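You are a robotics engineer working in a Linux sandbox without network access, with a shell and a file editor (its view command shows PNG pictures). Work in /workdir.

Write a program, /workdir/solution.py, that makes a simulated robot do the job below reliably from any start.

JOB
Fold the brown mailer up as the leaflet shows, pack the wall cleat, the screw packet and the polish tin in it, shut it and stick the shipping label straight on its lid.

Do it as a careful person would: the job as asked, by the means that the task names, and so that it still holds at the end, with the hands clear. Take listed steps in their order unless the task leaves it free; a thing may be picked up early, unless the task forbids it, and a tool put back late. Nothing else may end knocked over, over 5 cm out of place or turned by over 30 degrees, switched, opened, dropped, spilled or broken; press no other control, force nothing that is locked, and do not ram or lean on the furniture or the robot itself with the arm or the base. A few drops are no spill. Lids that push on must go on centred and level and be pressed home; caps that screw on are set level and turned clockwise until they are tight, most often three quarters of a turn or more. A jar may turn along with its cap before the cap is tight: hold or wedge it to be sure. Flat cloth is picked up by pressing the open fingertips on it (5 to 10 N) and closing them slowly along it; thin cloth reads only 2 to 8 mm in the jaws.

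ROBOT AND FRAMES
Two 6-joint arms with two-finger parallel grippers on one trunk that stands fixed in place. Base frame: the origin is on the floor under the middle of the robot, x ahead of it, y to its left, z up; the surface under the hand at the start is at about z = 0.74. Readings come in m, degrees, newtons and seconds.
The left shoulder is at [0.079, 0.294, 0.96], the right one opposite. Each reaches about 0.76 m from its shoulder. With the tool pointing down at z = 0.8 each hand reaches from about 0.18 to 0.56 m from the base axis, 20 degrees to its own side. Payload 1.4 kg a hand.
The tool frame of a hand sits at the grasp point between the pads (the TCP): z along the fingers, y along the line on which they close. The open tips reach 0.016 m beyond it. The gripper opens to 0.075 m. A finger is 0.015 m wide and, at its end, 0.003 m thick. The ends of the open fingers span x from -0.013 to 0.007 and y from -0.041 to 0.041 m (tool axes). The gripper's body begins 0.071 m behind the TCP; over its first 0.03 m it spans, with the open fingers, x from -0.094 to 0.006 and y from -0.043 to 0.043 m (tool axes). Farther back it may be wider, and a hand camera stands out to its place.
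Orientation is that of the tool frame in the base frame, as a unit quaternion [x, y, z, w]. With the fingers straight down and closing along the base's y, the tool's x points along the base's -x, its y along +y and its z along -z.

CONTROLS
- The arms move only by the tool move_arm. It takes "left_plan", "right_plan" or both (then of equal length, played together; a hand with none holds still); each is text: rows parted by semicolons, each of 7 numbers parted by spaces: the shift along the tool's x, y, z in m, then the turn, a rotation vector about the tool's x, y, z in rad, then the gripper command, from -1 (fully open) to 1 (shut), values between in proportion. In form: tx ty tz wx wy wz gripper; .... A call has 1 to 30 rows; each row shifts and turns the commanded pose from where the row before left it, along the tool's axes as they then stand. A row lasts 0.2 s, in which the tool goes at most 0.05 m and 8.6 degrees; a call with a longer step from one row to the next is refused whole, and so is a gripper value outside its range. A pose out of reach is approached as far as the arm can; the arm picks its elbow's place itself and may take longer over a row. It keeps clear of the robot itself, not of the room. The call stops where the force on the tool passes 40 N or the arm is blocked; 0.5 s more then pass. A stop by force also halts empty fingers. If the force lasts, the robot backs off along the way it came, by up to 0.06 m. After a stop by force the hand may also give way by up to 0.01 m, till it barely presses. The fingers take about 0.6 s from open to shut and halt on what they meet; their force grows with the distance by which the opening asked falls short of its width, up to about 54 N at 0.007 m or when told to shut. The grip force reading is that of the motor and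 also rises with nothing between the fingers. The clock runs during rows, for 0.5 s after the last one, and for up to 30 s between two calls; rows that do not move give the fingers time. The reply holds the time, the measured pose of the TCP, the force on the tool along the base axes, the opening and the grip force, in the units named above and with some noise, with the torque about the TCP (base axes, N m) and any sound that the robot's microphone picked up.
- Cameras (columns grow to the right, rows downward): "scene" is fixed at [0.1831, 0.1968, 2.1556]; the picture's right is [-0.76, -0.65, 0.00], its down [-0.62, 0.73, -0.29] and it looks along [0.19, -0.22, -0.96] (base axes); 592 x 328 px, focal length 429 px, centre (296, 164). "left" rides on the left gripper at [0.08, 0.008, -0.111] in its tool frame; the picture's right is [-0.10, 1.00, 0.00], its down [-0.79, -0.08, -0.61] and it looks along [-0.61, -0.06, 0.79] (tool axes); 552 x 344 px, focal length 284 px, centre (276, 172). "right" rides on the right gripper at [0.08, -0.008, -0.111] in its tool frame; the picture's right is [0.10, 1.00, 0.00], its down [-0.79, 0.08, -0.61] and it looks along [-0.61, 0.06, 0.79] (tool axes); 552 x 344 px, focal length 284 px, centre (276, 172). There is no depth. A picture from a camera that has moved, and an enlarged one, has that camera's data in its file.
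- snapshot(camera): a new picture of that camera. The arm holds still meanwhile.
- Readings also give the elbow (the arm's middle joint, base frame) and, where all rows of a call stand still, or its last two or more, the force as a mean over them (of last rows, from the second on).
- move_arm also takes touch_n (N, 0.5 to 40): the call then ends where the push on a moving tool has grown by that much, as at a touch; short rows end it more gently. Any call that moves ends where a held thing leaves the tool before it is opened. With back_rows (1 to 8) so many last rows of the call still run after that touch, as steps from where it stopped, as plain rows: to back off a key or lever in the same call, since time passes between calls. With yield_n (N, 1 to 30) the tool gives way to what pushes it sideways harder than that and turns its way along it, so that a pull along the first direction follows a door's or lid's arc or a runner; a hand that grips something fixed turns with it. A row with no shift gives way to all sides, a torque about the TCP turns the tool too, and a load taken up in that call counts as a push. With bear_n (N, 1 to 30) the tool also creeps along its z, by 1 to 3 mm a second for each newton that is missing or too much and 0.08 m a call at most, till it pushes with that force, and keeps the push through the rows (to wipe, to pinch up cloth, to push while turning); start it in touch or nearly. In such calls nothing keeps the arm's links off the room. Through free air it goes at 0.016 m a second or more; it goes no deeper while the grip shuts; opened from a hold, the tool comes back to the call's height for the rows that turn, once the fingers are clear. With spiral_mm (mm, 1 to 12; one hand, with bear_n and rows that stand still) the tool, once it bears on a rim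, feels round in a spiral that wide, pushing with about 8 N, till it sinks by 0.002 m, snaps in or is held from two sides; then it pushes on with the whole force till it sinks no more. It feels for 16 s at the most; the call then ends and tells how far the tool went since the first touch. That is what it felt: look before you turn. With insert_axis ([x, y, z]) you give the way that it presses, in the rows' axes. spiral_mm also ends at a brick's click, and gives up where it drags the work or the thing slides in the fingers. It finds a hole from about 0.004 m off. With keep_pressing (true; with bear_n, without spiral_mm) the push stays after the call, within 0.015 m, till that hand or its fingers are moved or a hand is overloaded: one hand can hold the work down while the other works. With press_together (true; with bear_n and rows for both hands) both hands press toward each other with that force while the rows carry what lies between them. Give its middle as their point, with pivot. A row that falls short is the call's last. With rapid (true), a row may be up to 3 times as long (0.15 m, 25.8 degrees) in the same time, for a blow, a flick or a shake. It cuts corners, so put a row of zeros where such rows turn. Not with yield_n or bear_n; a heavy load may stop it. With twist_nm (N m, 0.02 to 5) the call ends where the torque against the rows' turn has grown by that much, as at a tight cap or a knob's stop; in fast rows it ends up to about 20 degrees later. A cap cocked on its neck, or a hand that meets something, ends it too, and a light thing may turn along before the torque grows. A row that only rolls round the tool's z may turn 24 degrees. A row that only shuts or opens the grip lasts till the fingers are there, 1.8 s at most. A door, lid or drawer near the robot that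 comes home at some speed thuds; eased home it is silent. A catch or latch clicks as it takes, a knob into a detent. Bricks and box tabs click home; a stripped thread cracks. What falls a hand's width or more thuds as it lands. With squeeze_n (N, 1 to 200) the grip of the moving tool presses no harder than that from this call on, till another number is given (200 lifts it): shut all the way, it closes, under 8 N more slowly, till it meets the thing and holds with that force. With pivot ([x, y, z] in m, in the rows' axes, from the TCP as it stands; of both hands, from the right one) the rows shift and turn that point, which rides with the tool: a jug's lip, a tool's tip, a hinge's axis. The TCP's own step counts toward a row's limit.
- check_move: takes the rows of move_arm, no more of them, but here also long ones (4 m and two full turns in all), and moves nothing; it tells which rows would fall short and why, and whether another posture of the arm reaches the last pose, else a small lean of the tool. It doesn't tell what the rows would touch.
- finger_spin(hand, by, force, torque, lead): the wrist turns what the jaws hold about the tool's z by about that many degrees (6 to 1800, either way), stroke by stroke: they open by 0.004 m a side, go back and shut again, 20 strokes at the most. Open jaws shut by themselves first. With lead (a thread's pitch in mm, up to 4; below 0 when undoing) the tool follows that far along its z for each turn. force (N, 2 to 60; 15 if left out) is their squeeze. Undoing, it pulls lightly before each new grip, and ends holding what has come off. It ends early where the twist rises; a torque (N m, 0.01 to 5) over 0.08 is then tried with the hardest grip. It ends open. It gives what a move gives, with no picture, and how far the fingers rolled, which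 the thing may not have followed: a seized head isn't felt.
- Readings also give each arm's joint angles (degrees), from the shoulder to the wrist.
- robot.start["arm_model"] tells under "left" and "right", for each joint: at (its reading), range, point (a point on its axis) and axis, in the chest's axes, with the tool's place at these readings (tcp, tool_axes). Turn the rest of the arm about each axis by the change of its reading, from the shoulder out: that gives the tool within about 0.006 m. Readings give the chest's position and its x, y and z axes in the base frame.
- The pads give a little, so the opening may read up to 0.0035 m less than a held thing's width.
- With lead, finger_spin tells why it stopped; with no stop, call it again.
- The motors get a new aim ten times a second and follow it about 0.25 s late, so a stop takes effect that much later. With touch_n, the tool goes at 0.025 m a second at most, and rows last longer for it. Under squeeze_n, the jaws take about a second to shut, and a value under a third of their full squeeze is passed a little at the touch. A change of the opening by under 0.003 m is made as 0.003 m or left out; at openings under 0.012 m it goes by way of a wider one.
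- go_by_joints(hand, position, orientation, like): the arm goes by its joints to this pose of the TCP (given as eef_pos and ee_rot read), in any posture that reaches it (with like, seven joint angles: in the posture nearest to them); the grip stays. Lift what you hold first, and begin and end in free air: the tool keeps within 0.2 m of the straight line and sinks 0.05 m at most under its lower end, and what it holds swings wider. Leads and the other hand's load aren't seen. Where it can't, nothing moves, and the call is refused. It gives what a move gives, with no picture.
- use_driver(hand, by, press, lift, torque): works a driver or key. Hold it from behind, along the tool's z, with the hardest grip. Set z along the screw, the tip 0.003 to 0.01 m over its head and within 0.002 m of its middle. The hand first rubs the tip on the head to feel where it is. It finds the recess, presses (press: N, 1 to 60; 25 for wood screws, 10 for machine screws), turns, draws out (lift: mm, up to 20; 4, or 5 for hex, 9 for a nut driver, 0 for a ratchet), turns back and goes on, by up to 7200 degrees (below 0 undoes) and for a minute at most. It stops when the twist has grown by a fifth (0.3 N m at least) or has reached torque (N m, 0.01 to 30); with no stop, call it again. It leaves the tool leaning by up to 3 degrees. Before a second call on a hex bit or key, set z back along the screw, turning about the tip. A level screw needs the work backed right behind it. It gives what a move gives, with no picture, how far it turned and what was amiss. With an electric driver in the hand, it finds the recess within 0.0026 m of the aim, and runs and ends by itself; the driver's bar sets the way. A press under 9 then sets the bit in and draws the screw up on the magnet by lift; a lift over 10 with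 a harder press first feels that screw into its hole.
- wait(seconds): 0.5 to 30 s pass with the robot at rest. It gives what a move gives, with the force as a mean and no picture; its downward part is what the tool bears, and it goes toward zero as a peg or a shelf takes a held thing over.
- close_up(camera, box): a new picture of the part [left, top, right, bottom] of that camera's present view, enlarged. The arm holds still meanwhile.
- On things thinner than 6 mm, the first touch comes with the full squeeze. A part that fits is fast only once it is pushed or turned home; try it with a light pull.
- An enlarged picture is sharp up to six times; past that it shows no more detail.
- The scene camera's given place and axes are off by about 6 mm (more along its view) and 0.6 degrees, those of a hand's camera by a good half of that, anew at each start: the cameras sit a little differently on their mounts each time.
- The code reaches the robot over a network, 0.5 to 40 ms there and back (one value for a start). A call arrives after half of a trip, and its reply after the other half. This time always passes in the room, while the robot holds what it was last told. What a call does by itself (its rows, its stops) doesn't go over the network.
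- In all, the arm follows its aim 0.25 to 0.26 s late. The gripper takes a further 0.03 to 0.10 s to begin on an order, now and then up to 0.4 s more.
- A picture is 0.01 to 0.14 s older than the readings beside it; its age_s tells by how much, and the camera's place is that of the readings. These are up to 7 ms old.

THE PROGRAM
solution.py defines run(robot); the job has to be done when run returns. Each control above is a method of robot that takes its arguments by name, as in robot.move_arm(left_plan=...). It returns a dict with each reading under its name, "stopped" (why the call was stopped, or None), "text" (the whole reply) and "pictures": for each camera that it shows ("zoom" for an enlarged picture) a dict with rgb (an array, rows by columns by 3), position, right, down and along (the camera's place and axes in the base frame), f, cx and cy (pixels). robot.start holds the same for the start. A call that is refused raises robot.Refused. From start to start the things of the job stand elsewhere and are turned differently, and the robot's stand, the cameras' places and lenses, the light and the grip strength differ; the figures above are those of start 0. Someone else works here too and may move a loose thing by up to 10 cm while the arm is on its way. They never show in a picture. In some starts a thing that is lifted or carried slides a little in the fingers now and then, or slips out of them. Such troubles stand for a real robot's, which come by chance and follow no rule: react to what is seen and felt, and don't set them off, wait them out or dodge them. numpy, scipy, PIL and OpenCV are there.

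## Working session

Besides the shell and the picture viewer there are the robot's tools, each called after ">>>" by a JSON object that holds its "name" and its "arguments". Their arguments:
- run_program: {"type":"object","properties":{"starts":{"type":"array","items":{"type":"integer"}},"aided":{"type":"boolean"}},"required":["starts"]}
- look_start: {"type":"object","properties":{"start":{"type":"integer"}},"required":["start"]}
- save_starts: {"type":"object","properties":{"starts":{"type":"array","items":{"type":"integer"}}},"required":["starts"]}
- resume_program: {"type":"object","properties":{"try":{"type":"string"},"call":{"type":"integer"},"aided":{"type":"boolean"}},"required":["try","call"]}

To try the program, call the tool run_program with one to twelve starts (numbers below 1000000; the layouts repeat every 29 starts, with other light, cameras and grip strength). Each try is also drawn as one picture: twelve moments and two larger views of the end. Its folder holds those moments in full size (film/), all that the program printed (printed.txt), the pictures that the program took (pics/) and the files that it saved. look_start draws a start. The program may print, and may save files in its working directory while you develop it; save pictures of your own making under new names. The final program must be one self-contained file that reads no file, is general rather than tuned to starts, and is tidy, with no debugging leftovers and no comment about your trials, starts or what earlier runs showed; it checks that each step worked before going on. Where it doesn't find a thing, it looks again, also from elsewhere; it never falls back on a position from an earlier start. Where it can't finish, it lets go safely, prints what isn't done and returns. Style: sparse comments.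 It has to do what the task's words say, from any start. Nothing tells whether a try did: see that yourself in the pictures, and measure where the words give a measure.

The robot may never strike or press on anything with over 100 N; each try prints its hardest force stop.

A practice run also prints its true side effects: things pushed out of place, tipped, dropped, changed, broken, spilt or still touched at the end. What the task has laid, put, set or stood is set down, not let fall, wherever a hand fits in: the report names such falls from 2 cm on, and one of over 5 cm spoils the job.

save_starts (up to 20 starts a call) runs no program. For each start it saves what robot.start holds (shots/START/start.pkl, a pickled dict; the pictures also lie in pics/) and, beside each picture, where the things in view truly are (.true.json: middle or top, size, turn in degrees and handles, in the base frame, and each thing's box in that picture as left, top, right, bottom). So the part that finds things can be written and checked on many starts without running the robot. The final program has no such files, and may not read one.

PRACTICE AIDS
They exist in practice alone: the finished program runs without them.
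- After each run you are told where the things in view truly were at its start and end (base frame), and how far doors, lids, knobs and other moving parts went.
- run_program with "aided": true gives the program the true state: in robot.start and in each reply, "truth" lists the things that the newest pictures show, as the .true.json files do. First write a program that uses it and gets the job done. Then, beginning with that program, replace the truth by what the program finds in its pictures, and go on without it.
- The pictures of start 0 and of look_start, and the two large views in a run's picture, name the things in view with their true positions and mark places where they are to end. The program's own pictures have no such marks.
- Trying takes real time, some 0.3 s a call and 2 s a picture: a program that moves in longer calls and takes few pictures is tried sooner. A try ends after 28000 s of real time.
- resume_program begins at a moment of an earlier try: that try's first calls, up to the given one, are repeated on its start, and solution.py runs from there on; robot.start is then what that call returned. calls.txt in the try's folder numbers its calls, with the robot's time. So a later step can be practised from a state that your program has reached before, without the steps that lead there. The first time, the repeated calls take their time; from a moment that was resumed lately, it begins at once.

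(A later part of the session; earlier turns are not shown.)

View /workdir/v/a.png

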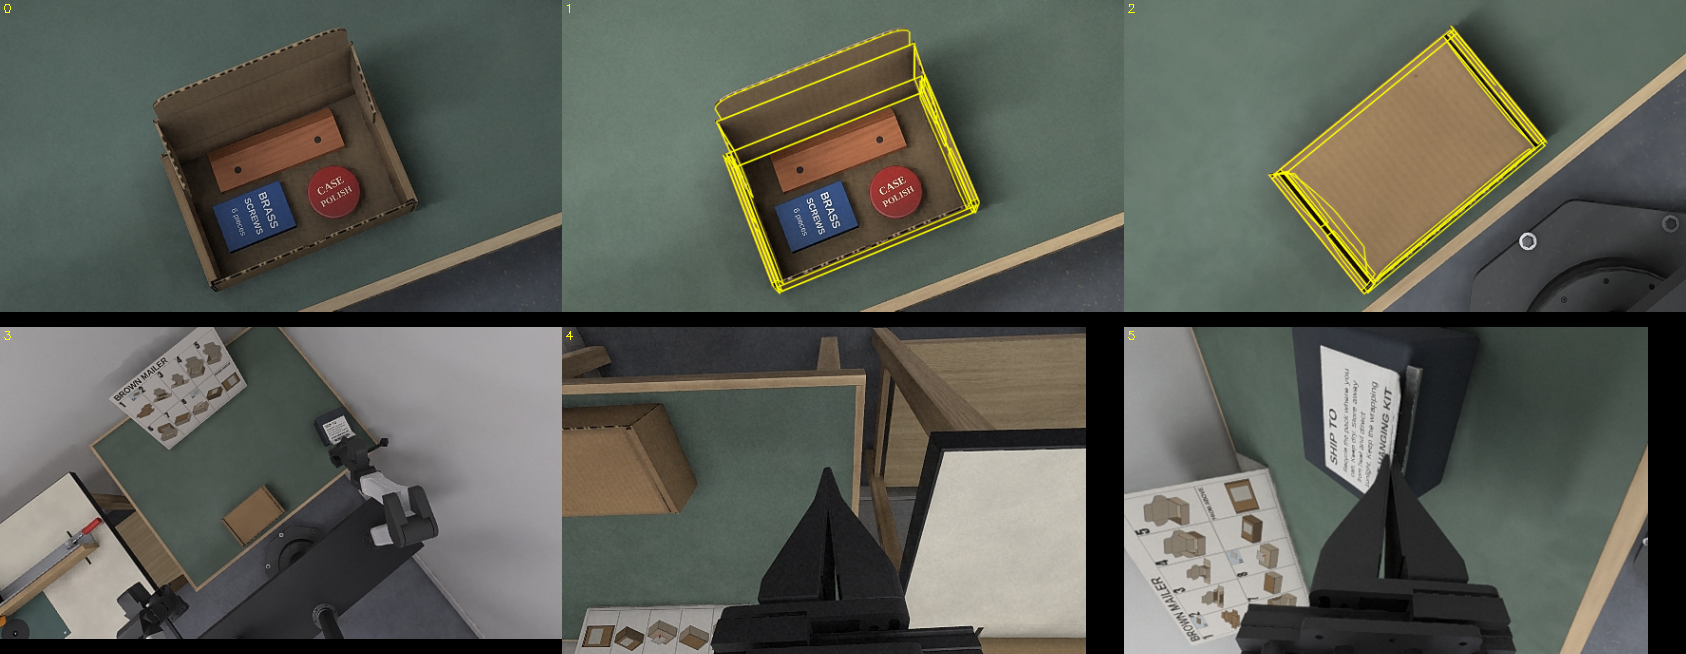

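```bash
cd /workdir && ls && wc -l src/* && cat tools/build.py && cat src/x1.py src/x_dev.py
```

```text
pics
runs
shots
solution.py
src
start0
tools
v
   116 src/a_geom.py
    97 src/b_arm.py
   130 src/c_mailer.py
   213 src/d_vision.py
    59 src/d_wares.py
   107 src/d_xlabel.py
   219 src/e_rig.py
   106 src/f_calib.py
   173 src/f_plan.py
   320 src/g_fold.py
   182 src/h_pack.py
    90 src/i_shut.py
   147 src/j_label.py
   170 src/k_job.py
     2 src/x1.py
    15 src/x2.py
    32 src/x_base.py
   101 src/x_dev.py
  2279 total
import sys,glob,base64,os
os.chdir('/workdir')
src=''.join(open(f).read() for f in sorted(glob.glob('src/[a-w]_*.py')))+open('src/x_dev.py').read()
if len(sys.argv)>2:
    b=open(sys.argv[2],'rb').read(); src+='STATE=%r\n'%base64.b64encode(b).decode()
    import pickletools
    for op,arg,_ in pickletools.genops(b):
        if op.name.startswith('BININT'): print('resume call',arg); break
src+=open(sys.argv[1]).read()
compile(src,'solution.py','exec'); open('solution.py','w').write(src)
def run(robot):
    dev_run(robot)

# ---- dev harness
import pickle, base64, traceback, builtins
np.set_printoptions(precision=1, suppress=True, linewidth=200)
LOGF = None; ROBOT = None
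def print(*a, **k):
    builtins.print(*a, **k, **({'file': LOGF, 'flush': True} if LOGF else {}))
class Counter:
    def __init__(s, robot, n=0):
        global ROBOT, LOGF
        s._r = robot; s.n = n; s.start = robot.start; s.Refused = robot.Refused; s.truth = {}; s.views = []; ROBOT = s; LOGF = open('log.txt', 'w')
    def __getattr__(s, name):
        f = getattr(s._r, name)
        def g(**kw):
            s.n += 1
            r = f(**kw)
            for t in r.get('truth', []) or []:
                s.truth[t['name']] = t; t['call'] = s.n
            for l in r.get('text', '').split('\n'):
                if any(w in l for w in ('click', 'thud', 'heard', 'crack')): print('  [%d] HEARD %s' % (s.n, l))
            if r.get('stopped'): print('  [%d] STOPPED %s' % (s.n, r['stopped']))
            return r
        return g
def plain(v):
    if isinstance(v, (Mailer, Stations, Bench)): return ('OBJ', type(v).__name__, vars(v))
    return v
def unplain(v):
    return mk(globals()[v[1]], v[2]) if isinstance(v, tuple) and len(v) == 3 and isinstance(v[0], str) and v[0] == 'OBJ' else v
def save(name, rig, **more):
    r = rig.robot
    st = dict(aim=rig.aim, grip=rig.grip, reply={k: v for k, v in rig.reply.items() if k not in ('pictures', 'arm_model')}, arm={h: vars(a) for h, a in rig.arm.items()},
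              scene={k: v for k, v in vars(rig.scene).items() if k in ('camera', 'f', 'centre', 'given', 'T', 'size')})
    st['extra'] = {k: plain(v) for k, v in vars(rig).items() if k not in ('robot', 'aim', 'grip', 'reply', 'arm', 'scene')}
    pickle.dump((r.n, st, {k: plain(v) for k, v in more.items()}), open('ck_%s.pkl' % name, 'wb'))
    print('CK', name, r.n, 't', rig.reply['time_s'])
def restore(robot):
    n, st, more = pickle.loads(base64.b64decode(STATE))
    rig = mk(Rig, dict(aim=st['aim'], grip=st['grip'], reply=st['reply'], arm={h: mk(Arm, a) for h, a in st['arm'].items()}, scene=mk(View, st['scene']), **{k: unplain(v) for k, v in st['extra'].items()}))
    rig.robot = Counter(robot, n) if robot else None
    for k, v in dict(laden=False, clicks=0, halted=set()).items(): vars(rig).setdefault(k, v)
    return rig, {k: unplain(v) for k, v in more.items()}
def mk(c, d):
    o = c.__new__(c); vars(o).update(d); return o
SHORT = lambda n: n.replace('brown mailer ', '').replace('left ', 'L').replace('right ', 'R').replace(' wall', '').replace('wall ', '').replace('lid wing', 'wing').replace(' flap', '').replace('back ear', 'be').replace('front ear', 'fe')
def fresh(k=1): return {n: t for n, t in ROBOT.truth.items() if t['call'] > ROBOT.n - k}
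def truth_line(T):
    m = T.get('brown mailer')
    return '%s %s' % (m and '(%.0f %.0f %.0f %s)' % (m['centre'][0] * 1000, m['centre'][1] * 1000, m['yaw'], m['tilt']), ' '.join('%s=%.0f' % (SHORT(k), t['now']) for k, t in sorted(T.items()) if 'now' in t and abs(t['now']) > 2))
def tipat(rig, m, h, point=TIP):
    return apply(inv(m.place), apply(rig.where(h), point)) * 1000
def short(v):
    if isinstance(v, (float, np.floating)): return '%.2f' % v if abs(v) < 2 else '%.1f' % v
    if isinstance(v, tuple): return ' '.join(map(short, v))
    return str(v)
def dbg_note(*a): print('[%d]' % ROBOT.n, *map(short, a))
def dbg_travel(hand, room):
    if room < 20: dbg_note('tight travel', hand, room)
def dbg_seen(rig, m, share, free):
    dbg_note('seen', m.place[:2, 3] * 1000, heading(m.place), share, *['%s=%.0f' % (SHORT(k), m.angles[k]) for k in free], '|', truth_line(fresh()))
def dbg_item(rig, name, place, fit):
    t = fresh(2).get(name)
    dbg_note(' ', name[-6:], fit, place is not None and (place[:2, 3] * 1000, round(heading(place))), '|', t and (vec(*t['centre']) * 1000, t['yaw']))
CAMS = ()
def dbg_label(rig, tag, frame):
    for c in CAMS: rig.look(c)
    t = fresh(len(CAMS)).get('shipping label')
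    dbg_note(tag, apply(inv(frame), apply(rig.where('right'), TIP)) * 1000, rig.force('right'), rig.width('right') * 1000, t and (vec(*t['centre']) * 1000, t['yaw'], t['tilt']))
SHOW = None
def dbg(tag, side, cam=None):
    rig, h = side.rig, side.hand
    look = CAMS and (SHOW is None or tag.split()[0] in SHOW)
    if look:
        for c in CAMS: rig.look(h if c == 'hand' else c)
    dbg_note(' ', tag, h[0], tipat(rig, side.mailer, h) * (side.s, 1, 1), rig.force(h), 'w%.1f' % (rig.width(h) * 1000), truth_line(fresh(len(CAMS))) if look else '')
def dbl(tag, side, other, extra=None):
    rig = side.rig
    for c in CAMS: rig.look('right' if c == 'hand' else c)
    dbg_note(' ', tag, tipat(rig, side.mailer, 'right'), tipat(rig, side.mailer, 'left'), *[side.mailer.place[:3, :3].T @ extra[h] * 1000 for h in HANDS[::-1] if extra], truth_line(fresh(len(CAMS))) if CAMS else '')
def dev_run(robot, last=99):
    if 'STATE' in globals():
        rig, st = restore(robot); first = st.pop('k'); job = mk(Job, dict(st, rig=rig))
    else:
        job, first = Job(Counter(robot)), 0
    for k, step in list(enumerate(STEPS))[first:last]:
        try: step(job)
        except Exception as e:
            print(traceback.format_exc()[-900:])
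            builtins.print('FAILED', step.__name__, ROBOT.n, repr(e)[:200])
            for c in ('scene', 'left', 'right'): job.rig.look(c)
            print(truth_line(fresh(3)))
            return
        save(str(k + 1), job.rig, k=k + 1, **{n: v for n, v in vars(job).items() if n != 'rig'})
    builtins.print('DONE', ROBOT.n)
LOG=[]
_play=Rig.play
def _logged(self,tracks,**o):
    try: _play(self,tracks,**o)
    finally:
        LOG.append((self.robot.n,{h:self.aim[h].copy() for h in HANDS},{k:v for k,v in self.reply.items() if k not in('pictures','arm_model','truth')},o))
        pickle.dump(LOG,open('log.pkl','wb'))
Rig.play=_logged
```

```bash
cd /workdir && cat src/a_geom.py src/b_arm.py src/c_mailer.py
```

```text
"""Folds a roll-end mailer, packs it, shuts it and labels it with two arms."""
import heapq
import itertools
import re

import cv2
import numpy as np
from scipy.ndimage import map_coordinates
from scipy.optimize import least_squares
from scipy.spatial.transform import Rotation

MM = 0.001
TABLE = 0.74
HANDS = ('left', 'right')
SIDE = {'left': 1, 'right': -1}
OTHER = {'left': 'right', 'right': 'left'}
EX, EY, EZ = np.eye(3)


class Trouble(Exception):
    """A step did not work."""


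def vec(*values):
    return np.array(values, float)


def norm(v):
    return float(np.linalg.norm(v))


def unit(v):
    return np.asarray(v, float) / norm(v)


def cosd(a):
    return np.cos(np.radians(a))


def sind(a):
    return np.sin(np.radians(a))


def wrap(degrees, period=360):
    return (degrees + period / 2) % period - period / 2


def rot(rotvec):
    return cv2.Rodrigues(np.asarray(rotvec, float))[0]


def rotvec(matrix):
    return Rotation.from_matrix(matrix).as_rotvec()


def turn(axis, degrees):
    return rot(unit(axis) * np.radians(degrees))


def pose(R=None, p=(0, 0, 0)):
    T = np.eye(4)
    T[:3, 3] = p
    if R is not None:
        T[:3, :3] = R
    return T


def inv(T):
    return pose(T[:3, :3].T, -T[:3, :3].T @ T[:3, 3])


def apply(T, points):
    return np.asarray(points, float) @ T[:3, :3].T + T[:3, 3]


def about(point, axis, degrees):
    R = turn(axis, degrees)
    return pose(R, point - R @ point)


def shifted(T, d):
    return pose(T[:3, :3], T[:3, 3] + d)


def nudge(x):
    return pose(rot(x[3:6]), x[:3])


def gap(A, B):
    """Shift and rotation vector that lead from pose A to pose B, in A's axes."""
    D = inv(A) @ B
    return np.r_[D[:3, 3], rotvec(D[:3, :3])]


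def blend(A, B, t):
    R = A[:3, :3] @ rot(t * rotvec(A[:3, :3].T @ B[:3, :3]))
    return pose(R, A[:3, 3] + t * (B[:3, 3] - A[:3, 3]))


def axes(z, x):
    z = unit(z)
    x = unit(np.asarray(x, float) - z * np.dot(x, z))
    return np.c_[x, np.cross(z, x), z]


def on_table(x, y, yaw):
    return pose(turn(EZ, yaw), (x, y, TABLE))


def flat(points, z=0.0):
    return np.c_[points, np.full(len(points), z)]


def heading(T):
    return float(np.degrees(np.arctan2(T[1, 0], T[0, 0])))


# ---------------------------------------------------------------- arms

TIP = vec(0, 0, 16) * MM
CORNER = vec(5, 0, 16) * MM  # where leaning fingertips touch
JAW = 0.075
MOVING = [0, 1, 3, 4, 5, 6]


FINGER = np.array([(x, y, z) for z in np.linspace(16, -55, 9) for y in (0, 2.5 + (16 - z) / 4)
                   for x in np.linspace(np.interp(-z, (-16, 35, 55), (-6, -58, -94)), 6, 4)]) * MM
PALM = np.array([(x, y, z) for x in np.linspace(-94, 6, 5) for y in np.linspace(-45, 45, 4) for z in (-64, -95)]
                + [(x, y, z) for x in (35, 65, 95) for y in (-21, 21) for z in (-96, -126)]) * MM


def tool(R, at, point=TIP):
    """The hand's pose with axes R that puts its given point at a place."""
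    return pose(R, np.asarray(at, float) - R @ point)


class Arm:
    """Closed-form kinematics of one arm, with the offsets of its joint readings."""

    def __init__(self, hand, start):
        model = start['arm_model'][hand]
        points = np.array(model['point'])[MOVING] + start['chest position']
        self.hand, self.side = hand, SIDE[hand]
        self.limits = np.radians(np.array(model['range'])[MOVING])
        self.base = vec(points[0, 0], points[0, 1], points[1, 2])
        self.offset = np.zeros(6)
        self.lift = 0.0
        self.mount = np.eye(4)

    SHOULDER, UPPER, FORE, WRIST = 0.02, 0.264, vec(0.245, 0.06), 0.074
    HAND = vec(0.044, 0, 0.1663)
    STIFFNESS = vec(200, 250, 200, 16, 16, 9)

    def chain(self, q):
        """Tool pose and the places of shoulder, elbow, wrist pitch and wrist yaw."""
        R1 = rot(EZ * (-self.side * q[0]))
        shoulder = self.base + R1[:, 0] * self.SHOULDER
        elbow = shoulder + R1 @ vec(np.sin(q[1]), 0, np.cos(q[1])) * self.UPPER
        R3 = R1 @ rot(EY * (q[1] + q[2] - np.pi / 2))
        pitch = elbow + R3 @ vec(self.FORE[0], 0, self.FORE[1])
        R4 = R3 @ rot(EY * q[3])
        wrist = pitch + R4[:, 0] * self.WRIST
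        R = R4 @ rot(EZ * (self.side * (q[4] - np.pi / 2))) @ rot(EX * (-self.side * q[5])) @ np.c_[-EZ, EY, EX]
        return pose(R, wrist + R @ self.HAND), (shoulder, elbow, pitch, wrist), R4

    def forward(self, q):
        return self.chain(q)[0]

    def inverse(self, T):
        """Joint angles for a pose, and how far inside their ranges they are (degrees)."""
        R = T[:3, :3]
        w = T[:3, 3] - R @ self.HAND - self.base
        yaw = np.arctan2(w[1], w[0])
        R = rot(-EZ * yaw) @ R
        pitch = np.pi / 2 + np.arctan2(-R[0, 2], -R[2, 2])
        swing = np.arcsin(np.clip(R[1, 2], -1, 1))
        rest = rot(-EZ * swing) @ rot(-EY * pitch) @ R
        roll = np.arctan2(rest[2, 1], rest[1, 1])
        x = np.hypot(w[0], w[1]) - self.SHOULDER - self.WRIST * np.cos(pitch)
        z = w[2] + self.WRIST * np.sin(pitch)
        fore, reach = norm(self.FORE), np.hypot(x, z)
        c = (reach ** 2 - self.UPPER ** 2 - fore ** 2) / (2 * self.UPPER * fore)
        bend = np.arccos(np.clip(c, -1, 1))
        q1 = np.arctan2(x, z) - np.arctan2(fore * np.sin(bend), self.UPPER + fore * np.cos(bend))
        q2 = bend + np.arctan2(self.FORE[1], self.FORE[0])
        q = vec(-self.side * yaw, q1, q2, pitch - q1 - q2 + np.pi / 2,
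                np.pi / 2 + self.side * swing, -self.side * roll)
        room = np.minimum(q - self.offset - self.limits[:, 0], self.limits[:, 1] - q + self.offset).min()
        return q, float(np.degrees(min(room, 0.6 * (bend - 0.15) - max(c - 1, 0))))

    def to_true(self, T):
        return shifted(self.forward(self.inverse(T)[0] + self.offset), EZ * self.lift)

    def to_read(self, T):
        return self.forward(self.inverse(shifted(T, -EZ * self.lift))[0] - self.offset)

    def room(self, T):
        return self.inverse(T)[1]

    def pushing(self, T, force, point=TIP):
        """The pose to ask of the soft joints so that the hand, standing at T, pushes with a force."""
        q = self.inverse(T)[0]
        here = apply(self.forward(q), point)
        torque = [(apply(self.forward(q + d), point) - here) @ force / 1e-5 for d in np.eye(6) * 1e-5]
        return self.forward(q + torque / self.STIFFNESS)

    def spheres(self, T, jaw):
        """Centres and radii that stand for the hand, the wrist and the forearm."""
        _, (_, elbow, pitch, wrist), R = self.chain(self.inverse(T)[0])
        hand = np.vstack([(FINGER + EY * jaw / 2) * (1, s, 1) for s in (-1, 1)] + [PALM])
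        links = np.vstack([np.linspace(elbow, pitch, 7), np.linspace(pitch, wrist + T[:3, 2] * 0.05, 5),
                           wrist + R[:, 2] * 0.04, wrist + R[:, 2] * 0.075])
        return np.vstack([apply(T, hand), links]), np.r_[np.zeros(len(hand)), np.full(len(links), 0.035)]

# ---------------------------------------------------------------- the mailer's shape

CARD = 3 * MM


def both_sides(half):
    return half + [(-x, y) for x, y in half[::-1]]


def blank_panels():
    """name: (parent, hinge point, hinge axis, outline). x runs to the right, y to the lid; mm."""
    panels = {
        'floor': (None, (0, 0), (1, 0), both_sides([(103.3, -65.6), (103.3, 65.6)])),
        'front': ('floor', (0, -65.6), (-1, 0), both_sides([(100.4, -134.3), (100.4, -65.6)])),
        'back': ('floor', (0, 65.6), (1, 0), both_sides([(100.4, 65.6), (100.4, 134.5)])),
        'lid': ('back', (0, 134.5), (1, 0), both_sides([(92.4, 134.5), (92.4, 262.4)])),
        'tuck': ('lid', (0, 262.4), (1, 0), both_sides(
            [(87.5, 262.4), (87.5, 303), (85.8, 311.5), (81, 318.8), (74, 323.7), (65.5, 325.4)])),
    }
    ear = [(100.4, 69), (157.5, 69), (161.5, 73), (161.5, 117), (137, 130.4), (100.4, 132.7)]
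    sided = {
        'outer': ('floor', 103.3, [(103.3, -66.8), (172.4, -66.8), (172.4, 66.8), (103.3, 66.8)]),
        'top': ('outer', 172.4, [(172.4, -62.6), (179.1, -62.4), (179.1, 62.4), (172.4, 62.6)]),
        'inner': ('top', 179.1, [(179.1, -62.4), (246.4, -60), (246.4, -48), (249.4, -46), (249.4, -24),
                                 (246.4, -22), (246.4, 22), (249.4, 24), (249.4, 46), (246.4, 48),
                                 (246.4, 60), (179.1, 62.4)]),
        'back ear': ('back', 100.4, ear),
        'front ear': ('front', 100.4, [(x, -y) for x, y in ear[::-1]]),
        'wing': ('lid', 92.4, [(92.4, 138), (103, 139.8), (112, 143.5), (121, 149.8), (130, 158.5), (138, 168.5),
                               (145, 179.5), (152, 191.5), (152, 234.8), (92.4, 255.5)]),
    }
    for name, (parent, x, outline) in sided.items():
        for hand in HANDS:
            s = -SIDE[hand]
            panels[f'{hand} {name}'] = (f'{hand} {parent}' if parent in sided else parent, (s * x, 0), (0, -s),
                                        [(s * u, v) for u, v in outline][::s])
    return {name: (parent, vec(*point, 1.5) * MM, vec(*axis, 0), np.array(outline, float) * MM)
            for name, (parent, point, axis, outline) in panels.items()}


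PANELS = blank_panels()
NAMES = list(PANELS)
FORMED = {'front': 88, 'back': 89} | {f'{hand} {part}': angle for hand in HANDS for part, angle in (
    ('front ear', 90), ('back ear', 90), ('outer', 90), ('top', 80), ('inner', 100))}


def inside(outline, points):
    """Which of the 2-D points lie within a polygon."""
    a, b = outline, np.roll(outline, -1, 0)
    x, y = points[..., 0, None], points[..., 1, None]
    spans = (a[:, 1] > y) != (b[:, 1] > y)
    cross = a[:, 0] + (y - a[:, 1]) * (b[:, 0] - a[:, 0]) / (b[:, 1] - a[:, 1] + 1e-12)
    return (spans & (x < cross)).sum(-1) % 2 == 1


def distance_to(outline, points):
    """How far 2-D points lie outside a polygon."""
    a, d = outline, np.roll(outline, -1, 0) - outline
    t = np.clip(((points[:, None] - a) * d).sum(-1) / (d * d).sum(-1), 0, 1)
    return np.linalg.norm(points[:, None] - a - t[..., None] * d, axis=-1).min(1) * ~inside(outline, points)


def rim_samples(step=4 * MM):
    """Points on the cut edges: panel index, place and outward normal in the flat blank."""
    index, places, normals = [], [], []
    for k, name in enumerate(NAMES):
        outline = PANELS[name][3]
        for a, b in zip(outline, np.roll(outline, -1, 0)):
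            if norm(b - a) < 5 * MM:
                continue
            count, along = max(1, int(norm(b - a) / step)), unit(b - a)
            for t in (np.arange(count) + 0.5) / count:
                index.append(k)
                places.append(np.r_[a + t * (b - a), CARD / 2])
                normals.append((along[1], -along[0], 0))
    return np.array(index), np.array(places), np.array(normals)


RIM_PANEL, RIM, RIM_OUT = rim_samples()


class Mailer:
    """Where the mailer's floor lies and how far each panel is folded (degrees)."""

    def __init__(self, place, angles=None):
        self.place = place
        self.angles = dict.fromkeys(NAMES, 0.0) | (angles or {})

    def folded(self, angles):
        return Mailer(self.place, self.angles | angles)

    def frames(self):
        frames = {}
        for name, (parent, point, axis, _) in PANELS.items():
            frames[name] = frames[parent] @ about(point, axis, self.angles[name]) if parent else self.place
        return frames

    def corners(self):
        return {name: apply(frame, flat(PANELS[name][3], CARD / 2)) for name, frame in self.frames().items()}

    def at(self, x, y, z=0.0, panel='floor'):
        frame = self.place if panel == 'floor' else self.frames()[panel]
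        return apply(frame, vec(x, y, z) * MM)

    def way(self, x, y, z=0.0):
        return self.place[:3, :3] @ vec(x, y, z)

    def clearance(self, centres, radii):
        """The least room between spheres and the panels that stand up."""
        least = np.inf
        for name, frame in self.frames().items():
            if frame[2, 2] < 0.95:
                p = apply(inv(frame), centres)
                least = min(least, (np.hypot(distance_to(PANELS[name][3], p[:, :2]), p[:, 2] - CARD / 2) - radii).min())
        return least - CARD / 2

    def hidden(self, eye, points, frames, but=None):
        """Which points have card between them and the eye."""
        covered = np.zeros(len(points), bool)
        for k, name in enumerate(NAMES):
            back = inv(frames[name])
            e, p = apply(back, eye), apply(back, points)
            t = (CARD / 2 - e[2]) / (p[:, 2] - e[2] + 1e-12)
            before = (t > 0) & ((1 - t) * np.linalg.norm(p - e, axis=1) > 2 * MM)
            if but is not None:
                before &= but != k
            covered[before] |= inside(PANELS[name][3], (e + t[:, None] * (p - e))[before, :2])
        return covered
```

```bash
cd /workdir && cat src/e_rig.py
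```

```text
# ---------------------------------------------------------------- moving

DOWN = axes(-EZ, -EX)


def grip_for(width):
    return float(np.clip(1 - 2 * width / JAW, -1, 1))


class Rig:
    """The robot in calibrated coordinates."""

    def __init__(self, robot):
        self.robot, self.reply = robot, robot.start
        self.arm = {hand: Arm(hand, robot.start) for hand in HANDS}
        self.aim = {hand: self.read(hand) for hand in HANDS}
        self.grip = dict.fromkeys(HANDS, -1.0)
        self.bench, self.laden, self.clicks, self.halted = None, False, 0, set()
        pictures = robot.start['pictures']
        self.gain = {camera: balance(picture['rgb']) for camera, picture in pictures.items()}
        self.scene = View(pictures['scene'])
        for hand in HANDS:
            self.arm[hand].camera = inv(self.read(hand)) @ View(pictures[hand]).given

    def read(self, hand):
        return pose(Rotation.from_quat(self.reply[hand + '_ee_rot']).as_matrix(), self.reply[hand + '_eef_pos'])

    def where(self, hand):
        return self.arm[hand].to_true(self.read(hand))

    def goal(self, hand):
        return self.arm[hand].to_true(self.aim[hand])

    def force(self, hand):
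        return np.array(self.reply.get(hand + '_mean force', self.reply[hand + '_contact_force']))

    def width(self, hand):
        return self.reply[hand + '_grip_width']

    def ease(self, hand, T, mailer=None, jaw=JAW):
        """The least of a hand's room to the things about it (mm) and to its joints' ends."""
        arm = self.arm[hand]
        centres, radii = arm.spheres(T, jaw)
        radii = radii - (np.linalg.norm(centres - T[:3, 3], axis=1) < 0.025 + jaw / 2) * 8 * MM
        trunk = np.maximum(centres[:, 0] - 0.162, centres[:, 2] - 0.862)
        rooms = [(trunk - radii).min(), (centres[:, 2] - radii - TABLE)[2 * len(FINGER):].min()]
        rooms += [thing.clearance(centres, radii) for thing in (mailer, self.bench) if thing]
        return min(min(rooms) / MM, 3 * arm.room(T))

    def move(self, paths, step=0.04, swing=7.5, rest=0, **options):
        """Plays lists of poses, or of (pose, jaw width), one list for each hand."""
        tracks = {hand: [] for hand in paths}
        last = {hand: self.goal(hand) for hand in paths}
        for k in range(max(map(len, paths.values()))):
            legs, count = {}, 1
            for hand, path in paths.items():
                target = path[min(k, len(path) - 1)]
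                if isinstance(target, tuple):
                    target, self.grip[hand] = target[0], grip_for(target[1])
                d = gap(last[hand], target)
                count = max(count, int(np.ceil(max(norm(d[:3]) / step, np.degrees(norm(d[3:])) / swing) - 1e-3)))
                legs[hand] = target
            for hand, target in legs.items():
                tracks[hand] += [(self.arm[hand].to_read(blend(last[hand], target, (i + 1) / count)), self.grip[hand])
                                 for i in range(count)]
                last[hand] = target
        for track in tracks.values():
            track += track[-1:] * rest
        self.play(tracks, **options)

    def play(self, tracks, **options):
        while any(tracks.values()):
            plans, aim = {}, dict(self.aim)
            for hand, track in tracks.items():
                rows = []
                for target, grip in track[:30]:
                    d = gap(aim[hand], target)
                    d *= min(1, 0.0495 / (norm(d[:3]) + 1e-9), 0.149 / (norm(d[3:]) + 1e-9))
                    rows.append(' '.join(f'{v:.6f}' for v in (*d, grip)))
                    aim[hand] = aim[hand] @ nudge(d)
                plans[hand + '_plan'] = ';'.join(rows)
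            try:
                self.reply = self.robot.move_arm(**plans, **options)
            except self.robot.Refused as refusal:
                raise Trouble(f'a move was refused: {refusal}') from None
            self.aim, done = aim, 30
            self.clicks += self.reply['text'].count('click')
            stopped = self.reply['stopped'] or 'out of reach' in self.reply['text'] and 'a pose was out of reach'
            if stopped:
                self.aim |= {hand: self.read(hand) for hand in tracks}
                self.halted |= set(tracks)
                slipped = re.search(r'row (\d+).*left the tool', stopped)
                if self.laden or not slipped:
                    raise Trouble(stopped)
                done = int(slipped[1])
            for track in tracks.values():
                del track[:done]

    def anchor(self):
        """After a stop the commanded pose is known only roughly; a move by the joints sets it anew."""
        for hand in sorted(self.halted):
            T = self.aim[hand]
            try:
                self.reply = self.robot.go_by_joints(hand=hand, position=T[:3, 3].tolist(), like=list(self.reply[hand + '_joint angles']),
                                                     orientation=Rotation.from_matrix(T[:3, :3]).as_quat().tolist())
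            except self.robot.Refused:
                continue
            self.halted.remove(hand)

    def go(self, hand, *path, **options):
        self.move({hand: list(path)}, **options)

    def pause(self, seconds):
        self.reply = self.robot.wait(seconds=seconds)

    def look(self, camera, box=None):
        if box is None:
            picture = self.robot.snapshot(camera=camera)['pictures'][camera]
        else:
            picture = self.robot.close_up(camera=camera, box=[int(v) for v in box])['pictures']['zoom']
        if self.gain[camera] is None:
            self.gain[camera] = balance(picture['rgb'])
        view = View(picture, self.gain[camera])
        if camera == 'scene':
            view.T = self.scene.T
        else:
            arm = self.arm[camera]
            view.read = view.given @ inv(arm.camera)
            view.hand = arm.to_true(view.read)
            view.T = view.hand @ arm.camera @ arm.mount
        return view

    def zoom(self, points, margin=0.02):
        """An enlarged picture of the scene camera that holds these points."""
        pixels = self.scene.project(points)
        pad = margin * self.scene.f / norm(np.mean(points, 0) - self.scene.T[:3, 3])
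        size = self.scene.size
        half = size / 2 * np.clip(((np.ptp(pixels, axis=0) + 2 * pad) / size).max(), 1 / 6, 1)
        middle = np.clip((pixels.min(0) + pixels.max(0)) / 2, half, size - half)
        return self.look('scene', np.r_[middle - half, middle + half])



def parked(hand):
    return tool(turn(EZ, SIDE[hand] * 5) @ DOWN, (0.27, SIDE[hand] * 0.32, 0.96))


def apart(rig, left, right):
    """The room between the two arms at these poses (mm)."""
    (a, r), (b, s) = rig.arm['left'].spheres(left, 0), rig.arm['right'].spheres(right, 0.01)
    return (np.linalg.norm(a[:, None] - b, axis=2) - r[:, None] - s).min() / MM


def settle(rig, hand, T, jaw, tolerance=2 * MM):
    """Brings the fingertips to T; returns the shift that makes up for the joints' sag."""
    extra = np.zeros(3)
    for _ in range(3):
        rig.go(hand, (shifted(T, extra), jaw), step=0.015, rest=1)
        short = apply(T, TIP) - apply(rig.where(hand), TIP)
        if norm(short) < tolerance:
            break
        extra += 0.8 * short
    return extra


def travel(rig, hand, target, mailer=None, jaw=None):
    """Goes to a pose by the roomiest of a few ways, turning as the joints would."""
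    arm, start = rig.arm[hand], rig.goal(hand)
    a, b, shift = arm.inverse(start)[0], arm.inverse(target)[0], target[:3, 3] - start[:3, 3]
    shares = np.linspace(0, 1, 3 + int(max(norm(shift) / 0.03, np.degrees(np.abs(b - a)).max() / 6.5)))[1:]
    line = [pose(arm.forward(a + t * (b - a))[:3, :3], start[:3, 3] + t * shift) for t in shares[:-1]]
    best = (-np.inf, None)
    for z, (x, y) in itertools.product((0, 0.05), ((0, 0), (0, 0.05), (-0.05, 0.1), (-0.08, 0), (0.05, 0))):
        way = [shifted(T, np.sin(np.pi * t) * vec(x, arm.side * y, z)) for T, t in zip(line, shares)]
        least = min(rig.ease(hand, T, mailer) for T in way)
        if least > best[0] + 3:
            best = (least, way)
        if least > 30:
            break
    dbg_travel(hand, best[0])
    rig.go(hand, *[T if jaw is None else (T, jaw) for T in best[1] + [target]], rest=1)


def free_hands(rig, mailer):
    """Opens the fingers a little, backs them out of whatever they were at and brings the hands home."""
    rig.laden = False
    for hand in HANDS:
        for way in (-rig.where(hand)[:3, 2] * 0.06, EZ * 0.06, EZ * 0.1):
            T = rig.where(hand)
            if norm(T[:3, 3] - parked(hand)[:3, 3]) < 0.02:
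                break
            try:
                rig.go(hand, (T, min(rig.width(hand) + 0.014, JAW)), rest=2, squeeze_n=200)
                rig.go(hand, shifted(T, way), step=0.012)
                travel(rig, hand, parked(hand), mailer, JAW)
            except Trouble:
                continue


def observe(rig, mailer, *free):
    """Looks where the mailer lies now and how the named panels stand."""
    def fit(guess):
        view = rig.zoom(np.vstack([rim_points(guess), rim_points(guess.folded(dict.fromkeys(free[:1], 0)))]))
        seen, share = refit([view], guess, free)
        for name in free:
            angle = fold_angle(view, seen, name, seen.angles[name] + np.arange(-100, 41, 5))
            if abs(angle - seen.angles[name]) > 20:
                seen, share = max((seen, share), refit([view], seen.folded({name: angle}), free), key=lambda found: found[1])
        return seen, share

    seen, share = fit(mailer)
    if share < 0.45:
        guess, _ = find_mailer(rig.look('scene'), mailer, range(-180, 180, 3))
        seen, share = max((seen, share), fit(guess), key=lambda found: found[1])
    dbg_seen(rig, seen, share, free)
    if share < 0.25:
        raise Trouble('the mailer does not look as it should')
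    return seen
```

```bash
cd /workdir && cat src/f_calib.py src/f_plan.py
```

```text
# ---------------------------------------------------------------- getting one's bearings

def on_feeder(rig, guess):
    """Fits the label to a close view of where it should lie; also the share of its edges that fit."""
    view = rig.zoom(apply(guess, flat(rectangle(LABEL))), 0.03)
    return fit_label([view], guess, vec(0.01, 0.01, 1e-4, 1e-4, 1e-4, 0.1), (14, 8, 4, 2, 1.5))


def locate_label(rig):
    """Finds the label on its feeder; the right hand steps out of the camera's way if need be."""
    best = (None, 0)
    for aside in (vec(0, 0, 0), vec(-0.04, 0.15, 0.03), vec(0.02, 0.33, 0.05)):
        rig.go('right', shifted(parked('right'), aside), rest=1)
        best = max(best, on_feeder(rig, find_label(rig.look('scene'), rig.bench)[0]), key=lambda fit: fit[1])
        dbg_note('label', best[1], best[0] is not None and (best[0][:2, 3] * 1000, heading(best[0])))
        if best[1] > 0.8:
            break
    rig.go('right', parked('right'))
    if best[1] < 0.55:
        raise Trouble('the label is not to be seen')
    return best[0]


def survey(rig):
    """Finds the blank; returns it with the scene camera's pose relative to it, and that pose's information."""
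    for aside in (vec(0, 0, 0), vec(-0.05, 0.02, 0.08)):
        rig.move({hand: [shifted(parked(hand), aside * (1, SIDE[hand], 1))] for hand in HANDS}, rest=1)
        view = rig.look('scene')
        mailer, score = find_mailer(view, Mailer(on_table(0.45, 0, 0)), range(-180, 180, 3))
        close = rig.zoom(rim_points(mailer))
        close.T = fit_flat([view], mailer, (5, 3, 2))[0]
        T, info, count = fit_flat([close], mailer, (6, 3, 2, 2))
        dbg_note('survey', score, count)
        if score > 0.4 and count > 150:
            return mailer, inv(mailer.place) @ T, info
    raise Trouble('the flat mailer is not to be seen')


def weigh(info, play):
    """Whitening matrix for a pose measured with this information and some play."""
    covariance = np.linalg.inv(info + np.eye(6) * 1e-3) + np.diag(np.square(play))
    return np.linalg.cholesky(np.linalg.inv(covariance)).T


def sight_poses(hand, centre):
    s = SIDE[hand]
    for x, y, z, yaw, out, lean in ((0.00, 0.12, 0.15, 0, 0, 0), (0.00, 0.13, 0.07, -60, 0, -20),
                                    (0.06, 0.04, 0.10, -90, 25, 0), (-0.03, 0.02, 0.08, -40, 10, 25),
                                    (0.04, -0.03, 0.12, -45, 40, 0), (0.12, 0.10, 0.08, -10, 30, -20),
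                                    (0.02, 0.10, 0.09, 35, 10, 0), (0.00, 0.06, 0.17, -20, 15, 10)):
        R = turn(EZ, s * yaw) @ turn(EY, -out) @ turn(EX, s * lean) @ DOWN
        yield tool(R, (centre[0] + x, centre[1] + s * y, TABLE + z))


def sightings(rig, hand, mailer):
    """Looks at the blank from several postures: joint readings with the camera's pose, and where the fingertips show."""
    arm, shots, tips = rig.arm[hand], [], []
    centre = np.clip(mailer.at(0, 60)[:2] - (0.05, 0), (0.33, -0.12), (0.38, 0.06))
    for target in sight_poses(hand, centre):
        if rig.ease(hand, target) < 20:
            continue
        rig.go(hand, target, rest=2)
        view = rig.look(hand)
        T, info, count = fit_flat([view], mailer, (30, 20, 12, 6, 3, 2))
        spots = fingertips(view, view.hand)
        dbg_note('sight', hand, count, spots is not None)
        if spots is not None:
            tips.append((spots - view.centre) / view.f)
        if count > 50:
            shots.append((arm.inverse(view.read)[0], inv(mailer.place) @ T, weigh(info, [1.2 * MM] * 3 + [0.005] * 3)))
    rig.go(hand, parked(hand))
    return shots, tips


def calibrate(rig):
    """Fits joint offsets and camera mounts to pictures of the flat blank; returns it and whether all agrees."""
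    mailer, scene, scene_info = survey(rig)
    shots, tips = zip(*[sightings(rig, hand, mailer) for hand in HANDS])
    scene_weight = weigh(scene_info, [0.2 * MM] * 3 + [0.0002] * 3)
    spread = np.r_[np.tile([0.03] * 6 + [0.003] * 3 + [0.005] * 3 + [0.002], 2), [0.006] * 3 + [0.008] * 3, [0.05] * 3]

    def take(x):
        for arm, part in zip(rig.arm.values(), (x[:13], x[13:26])):
            arm.offset, arm.mount, arm.lift = part[:6].copy(), nudge(part[6:12]), part[12]
        rig.scene.T = rig.scene.given @ nudge(x[26:32])
        return mailer.place @ nudge(vec(x[32], x[33], 0, 0, 0, x[34]))

    def misfit(x):
        place = take(x)
        r = [x / spread, scene_weight @ gap(place @ scene, rig.scene.T)]
        for arm, taken, spots in zip(rig.arm.values(), shots, tips):
            for q, seen, weight in taken:
                camera = shifted(arm.forward(q + arm.offset), EZ * arm.lift) @ arm.camera @ arm.mount
                r.append(weight @ gap(place @ seen, camera))
            if spots:
                d = apply(inv(arm.camera @ arm.mount), vec((5.5, -38.3, 15.5), (5.5, 38.3, 15.5)) * MM)
                r.append(((d[:, :2] / d[:, 2:] - np.median(spots, 0)) / 0.001).ravel())
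        return np.concatenate(r)

    fit = least_squares(misfit, np.zeros(len(spread)), x_scale=spread, loss='soft_l1', f_scale=2)
    place = take(fit.x)
    mailer = observe(rig, Mailer(place))
    dbg_note('calib', [len(s) for s in shots], np.sqrt(np.mean(fit.fun ** 2)).round(2), np.degrees(fit.x[:6]), np.degrees(fit.x[13:19]), fit.x[6:9] * 1000, fit.x[19:22] * 1000, fit.x[[12, 25]] * 1000, gap(place, mailer.place) * 1000)
    return mailer, min(map(len, shots)) >= 4 and norm(gap(place, mailer.place)[:3]) < 4 * MM


# ---------------------------------------------------------------- laying out the work

PIVOT = vec(0, 60, 0) * MM  # the flat blank turns about this point in the least room
CARRY_LEANS = (0, 10, 20, 30)
LEANS = {'wall cleat': (8, 16, 24), 'screw packet': (0, 8, 16, 24), 'polish tin': (12, 18)}


class Ground:
    """A map of how far each place on the table is from some outlines."""

    STEP, LOW = 3 * MM, vec(0, -0.8)

    def __init__(self, outlines):
        free = np.ones((500, 340), np.uint8)
        for outline in outlines:
            cv2.fillPoly(free, [np.round((outline[:, :2] - self.LOW) / self.STEP).astype(np.int32)], 0)
        self.map = (cv2.distanceTransform(free, cv2.DIST_L2, 5) - cv2.distanceTransform(1 - free, cv2.DIST_L2, 5)) * self.STEP

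    def room(self, points):
        """The least distance of a set of points, or of each of several sets."""
        cells = (points[..., :2] - self.LOW) / self.STEP
        return map_coordinates(self.map, [cells[..., 1], cells[..., 0]], order=1, mode='nearest').min(-1, initial=1)


def footprint(name, place):
    corners = apply(place, item_outline(name))
    return np.concatenate([np.linspace(a, b, 1 + int(norm(b - a) / 0.012), endpoint=False)
                           for a, b in zip(corners, np.roll(corners, -1, 0))])


def others(bench, name):
    return [footprint(other, place) for other, place in bench.items.items() if other != name]


def lying(mailer):
    return [corners for corners in mailer.corners().values() if corners[:, 2].min() < TABLE + THICK]


class Stations:
    """Where the mailer lies for each stage of the job."""

    def __init__(self, bench):
        feeder = apply(bench.label, flat(np.vstack([FEEDER, rectangle(LABEL)])))[:, 1].max()
        x = max(0.378, bench.front + 0.05)
        y = min(max(0, feeder + 0.275), bench.left - 0.355)
        self.flat = on_table(min(0.352, bench.back - 0.345), y, -90)
        self.folding = on_table(x, y, -90)
        self.last_wall = on_table(x, max(y + 0.06, feeder + 0.375), -90)
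        self.packing = on_table(x - 0.005, max(y - 0.04, feeder + 0.2, -0.11), -70)
        self.shutting = on_table(0.378, max(0, feeder + 0.28), -90)


def blank_route(bench, start, goal):
    """Places along which the flat blank gets to its goal with the most room."""
    a, b = apply(start, PIVOT), apply(goal, PIVOT)
    shortest = wrap(heading(goal) - heading(start))
    best = (-np.inf, None)
    for angle, x, y, early in itertools.product({shortest, shortest - 360 * np.sign(shortest)}, (0, 0.03, 0.06),
                                                (0, -0.02, 0.02), (0, 0.5, 1)):
        if abs(angle) > 250:
            continue
        via = b + vec(x, y, 0)
        first = np.sign(angle) * min(abs(angle), 50) * early
        stages = [(a, 0), (via, first), (via, angle), (b, angle)]
        route = [start]
        for (p, u), (q, v) in zip(stages, stages[1:]):
            count = int(np.ceil(max(norm(q - p) / 0.02, abs(v - u) / 6)))
            route += [tool(turn(EZ, u + t * (v - u)) @ start[:3, :3], p + t * (q - p), PIVOT)
                      for t in np.linspace(0, 1, count + 1)[1:]]
        rims = [apply(place, RIM[::3]) for place in route[1:] or route]
        room = min(min(bench.clearance(rim, 0), rim[:, 0].min() - 0.11, bench.left + 0.01 - rim[:, 1].max()) for rim in rims)
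        score = 10 * min(room, 0.02) - 0.5 * np.vstack(rims)[:, 1].max() - 0.001 * len(route)
        if score > best[0]:
            best = (score, route)
    return best[1]


def leaning(yaw, lean):
    """Hand axes with the fingers leaning toward a heading, closing level and across it."""
    return turn(EZ, yaw) @ turn(EY, -lean) @ DOWN


def grasp_room(rig, name, T, mailer, ground):
    """How much room the left hand has to come down round an item (mm)."""
    jaw = ITEMS[name][0] * MM + 0.02
    points = rig.arm['left'].spheres(T, jaw)[0]
    crowd = 20 + (ground.room(points[points[:, 2] < TABLE + THICK + 4 * MM]) - 4 * MM) / MM
    return min(rig.ease('left', T, mailer, jaw), rig.ease('left', shifted(T, EZ * 0.07), mailer), 4 * crowd - 60)


def best_grasp(rig, name, place, mailer, leans):
    """The roomiest pose in which the left hand takes an item, with its lean; or None."""
    ground = Ground(others(rig.bench, name) + lying(mailer))
    yaws = range(-105, 106, 15) if name == 'polish tin' else (heading(place) + 90, heading(place) - 90)
    options = [(tool(leaning(yaw, lean), place[:3, 3]), lean) for yaw in yaws for lean in leans]
    rooms = [min(grasp_room(rig, name, T, mailer, ground), 60) - 0.2 * lean for T, lean in options]
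    return options[int(np.argmax(rooms))] if max(rooms) > 12 else None


def drag_path(rig, name, place, mailer):
    """The shortest way along which an item can slide to where the hand can take it: shifts, or None."""
    bench, step, half = rig.bench, 0.01, 30
    shifts = grid((-half * step,) * 2, ((half + 0.5) * step,) * 2, step, 0)
    feet = footprint(name, place) + shifts[:, :, None]
    room = np.min([Ground(others(bench, name) + lying(mailer)).room(feet), bench.left - feet[..., 1].max(-1),
                   feet[..., 0].min(-1) - bench.front], 0)
    least = min(room[half, half] - 2 * MM, 0.01)
    queue, seen = [(0, [(half, half)])], set()
    while queue:
        cost, cells = heapq.heappop(queue)
        here = cells[-1]
        if here in seen:
            continue
        seen.add(here)
        shift = shifts[here]
        if norm(shift) > 0.03 and room[here] > 0.015 and here[0] % 2 == here[1] % 2 == 0 and all(
                best_grasp(rig, name, shifted(place, shift - unit(shift) * lag), mailer, CARRY_LEANS) for lag in (-0.005, 0.01)):
            return [shifts[cell] for cell in cells[:0:-2]][::-1]
        for move in itertools.product((-1, 0, 1), repeat=2):
            cell = (here[0] + move[0], here[1] + move[1])
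            if cell not in seen and 0 <= min(cell) and max(cell) <= 2 * half and room[cell] > least:
                heapq.heappush(queue, (cost + norm(move) * (1 + 200 * max(0.025 - room[cell], 0)), cells + [cell]))
    return None


class Staging:
    """Chooses how to get the items out of the blank's way, to places from where they can be packed."""

    def __init__(self, rig, mailer, box, route=(), stations=()):
        self.rig, self.mailer, self.box = rig, mailer, box
        self.swept, self.work = (Ground([corners for place in places for corners in lying(Mailer(place))])
                                 for places in (route, stations))

    def room(self, foot):
        return min(self.swept.room(foot) - 0.012, self.work.room(foot) - 0.026)

    def suits(self, name, place):
        return self.room(footprint(name, place)) > 0 and best_grasp(self.rig, name, place, self.box, LEANS[name])

    def spot(self, name, lean, before=np.inf):
        """The foremost free place along the table's left edge, or None."""
        bench = self.rig.bench
        ground, spots = Ground(others(bench, name) + lying(self.mailer)), []
        for x, y, yaw in itertools.product(np.arange(bench.front + 0.03, min(before, 0.62), 0.01),
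                                           bench.left - np.arange(0.033, 0.3, 0.01), (0, -30, 30, -60)):
            place = on_table(x, y, yaw + 90)
            foot = footprint(name, place)
            room = min(self.room(foot) - 0.005, ground.room(foot) - 0.014, bench.left - 0.005 - foot[:, 1].max(),
                       foot[:, 0].min() - bench.front - 0.003)
            if room > 0:
                spots.append((x - 0.5 * y + abs(yaw) / 1500 - 2 * min(room, 0.008), yaw, place))
        for _, yaw, place in sorted(spots, key=lambda spot: spot[0]):
            if (grasp_room(self.rig, name, tool(leaning(yaw, lean), place[:3, 3]), self.mailer, ground) > 20
                    and self.suits(name, place)):
                return place
        return None

    def next_move(self):
        """An item with its grasp and the place to carry it to, or with no grasp and the shifts to drag it by."""
        rig, items = self.rig, self.rig.bench.items
        names = sorted(items, key=lambda name: items[name][0, 3])
        amiss = [name for name in names if not self.suits(name, items[name])]
        grasps = {name: best_grasp(rig, name, items[name], self.mailer, CARRY_LEANS) for name in names}
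        for name in sorted(names, key=lambda name: (name not in amiss, bool(grasps[name]))) * bool(amiss):
            if grasps[name]:
                goal = self.spot(name, grasps[name][1], np.inf if name in amiss else items[name][0, 3] - 0.025)
            else:
                goal = drag_path(rig, name, items[name], self.mailer)
            if goal is not None:
                return name, grasps[name], goal
        return None
```

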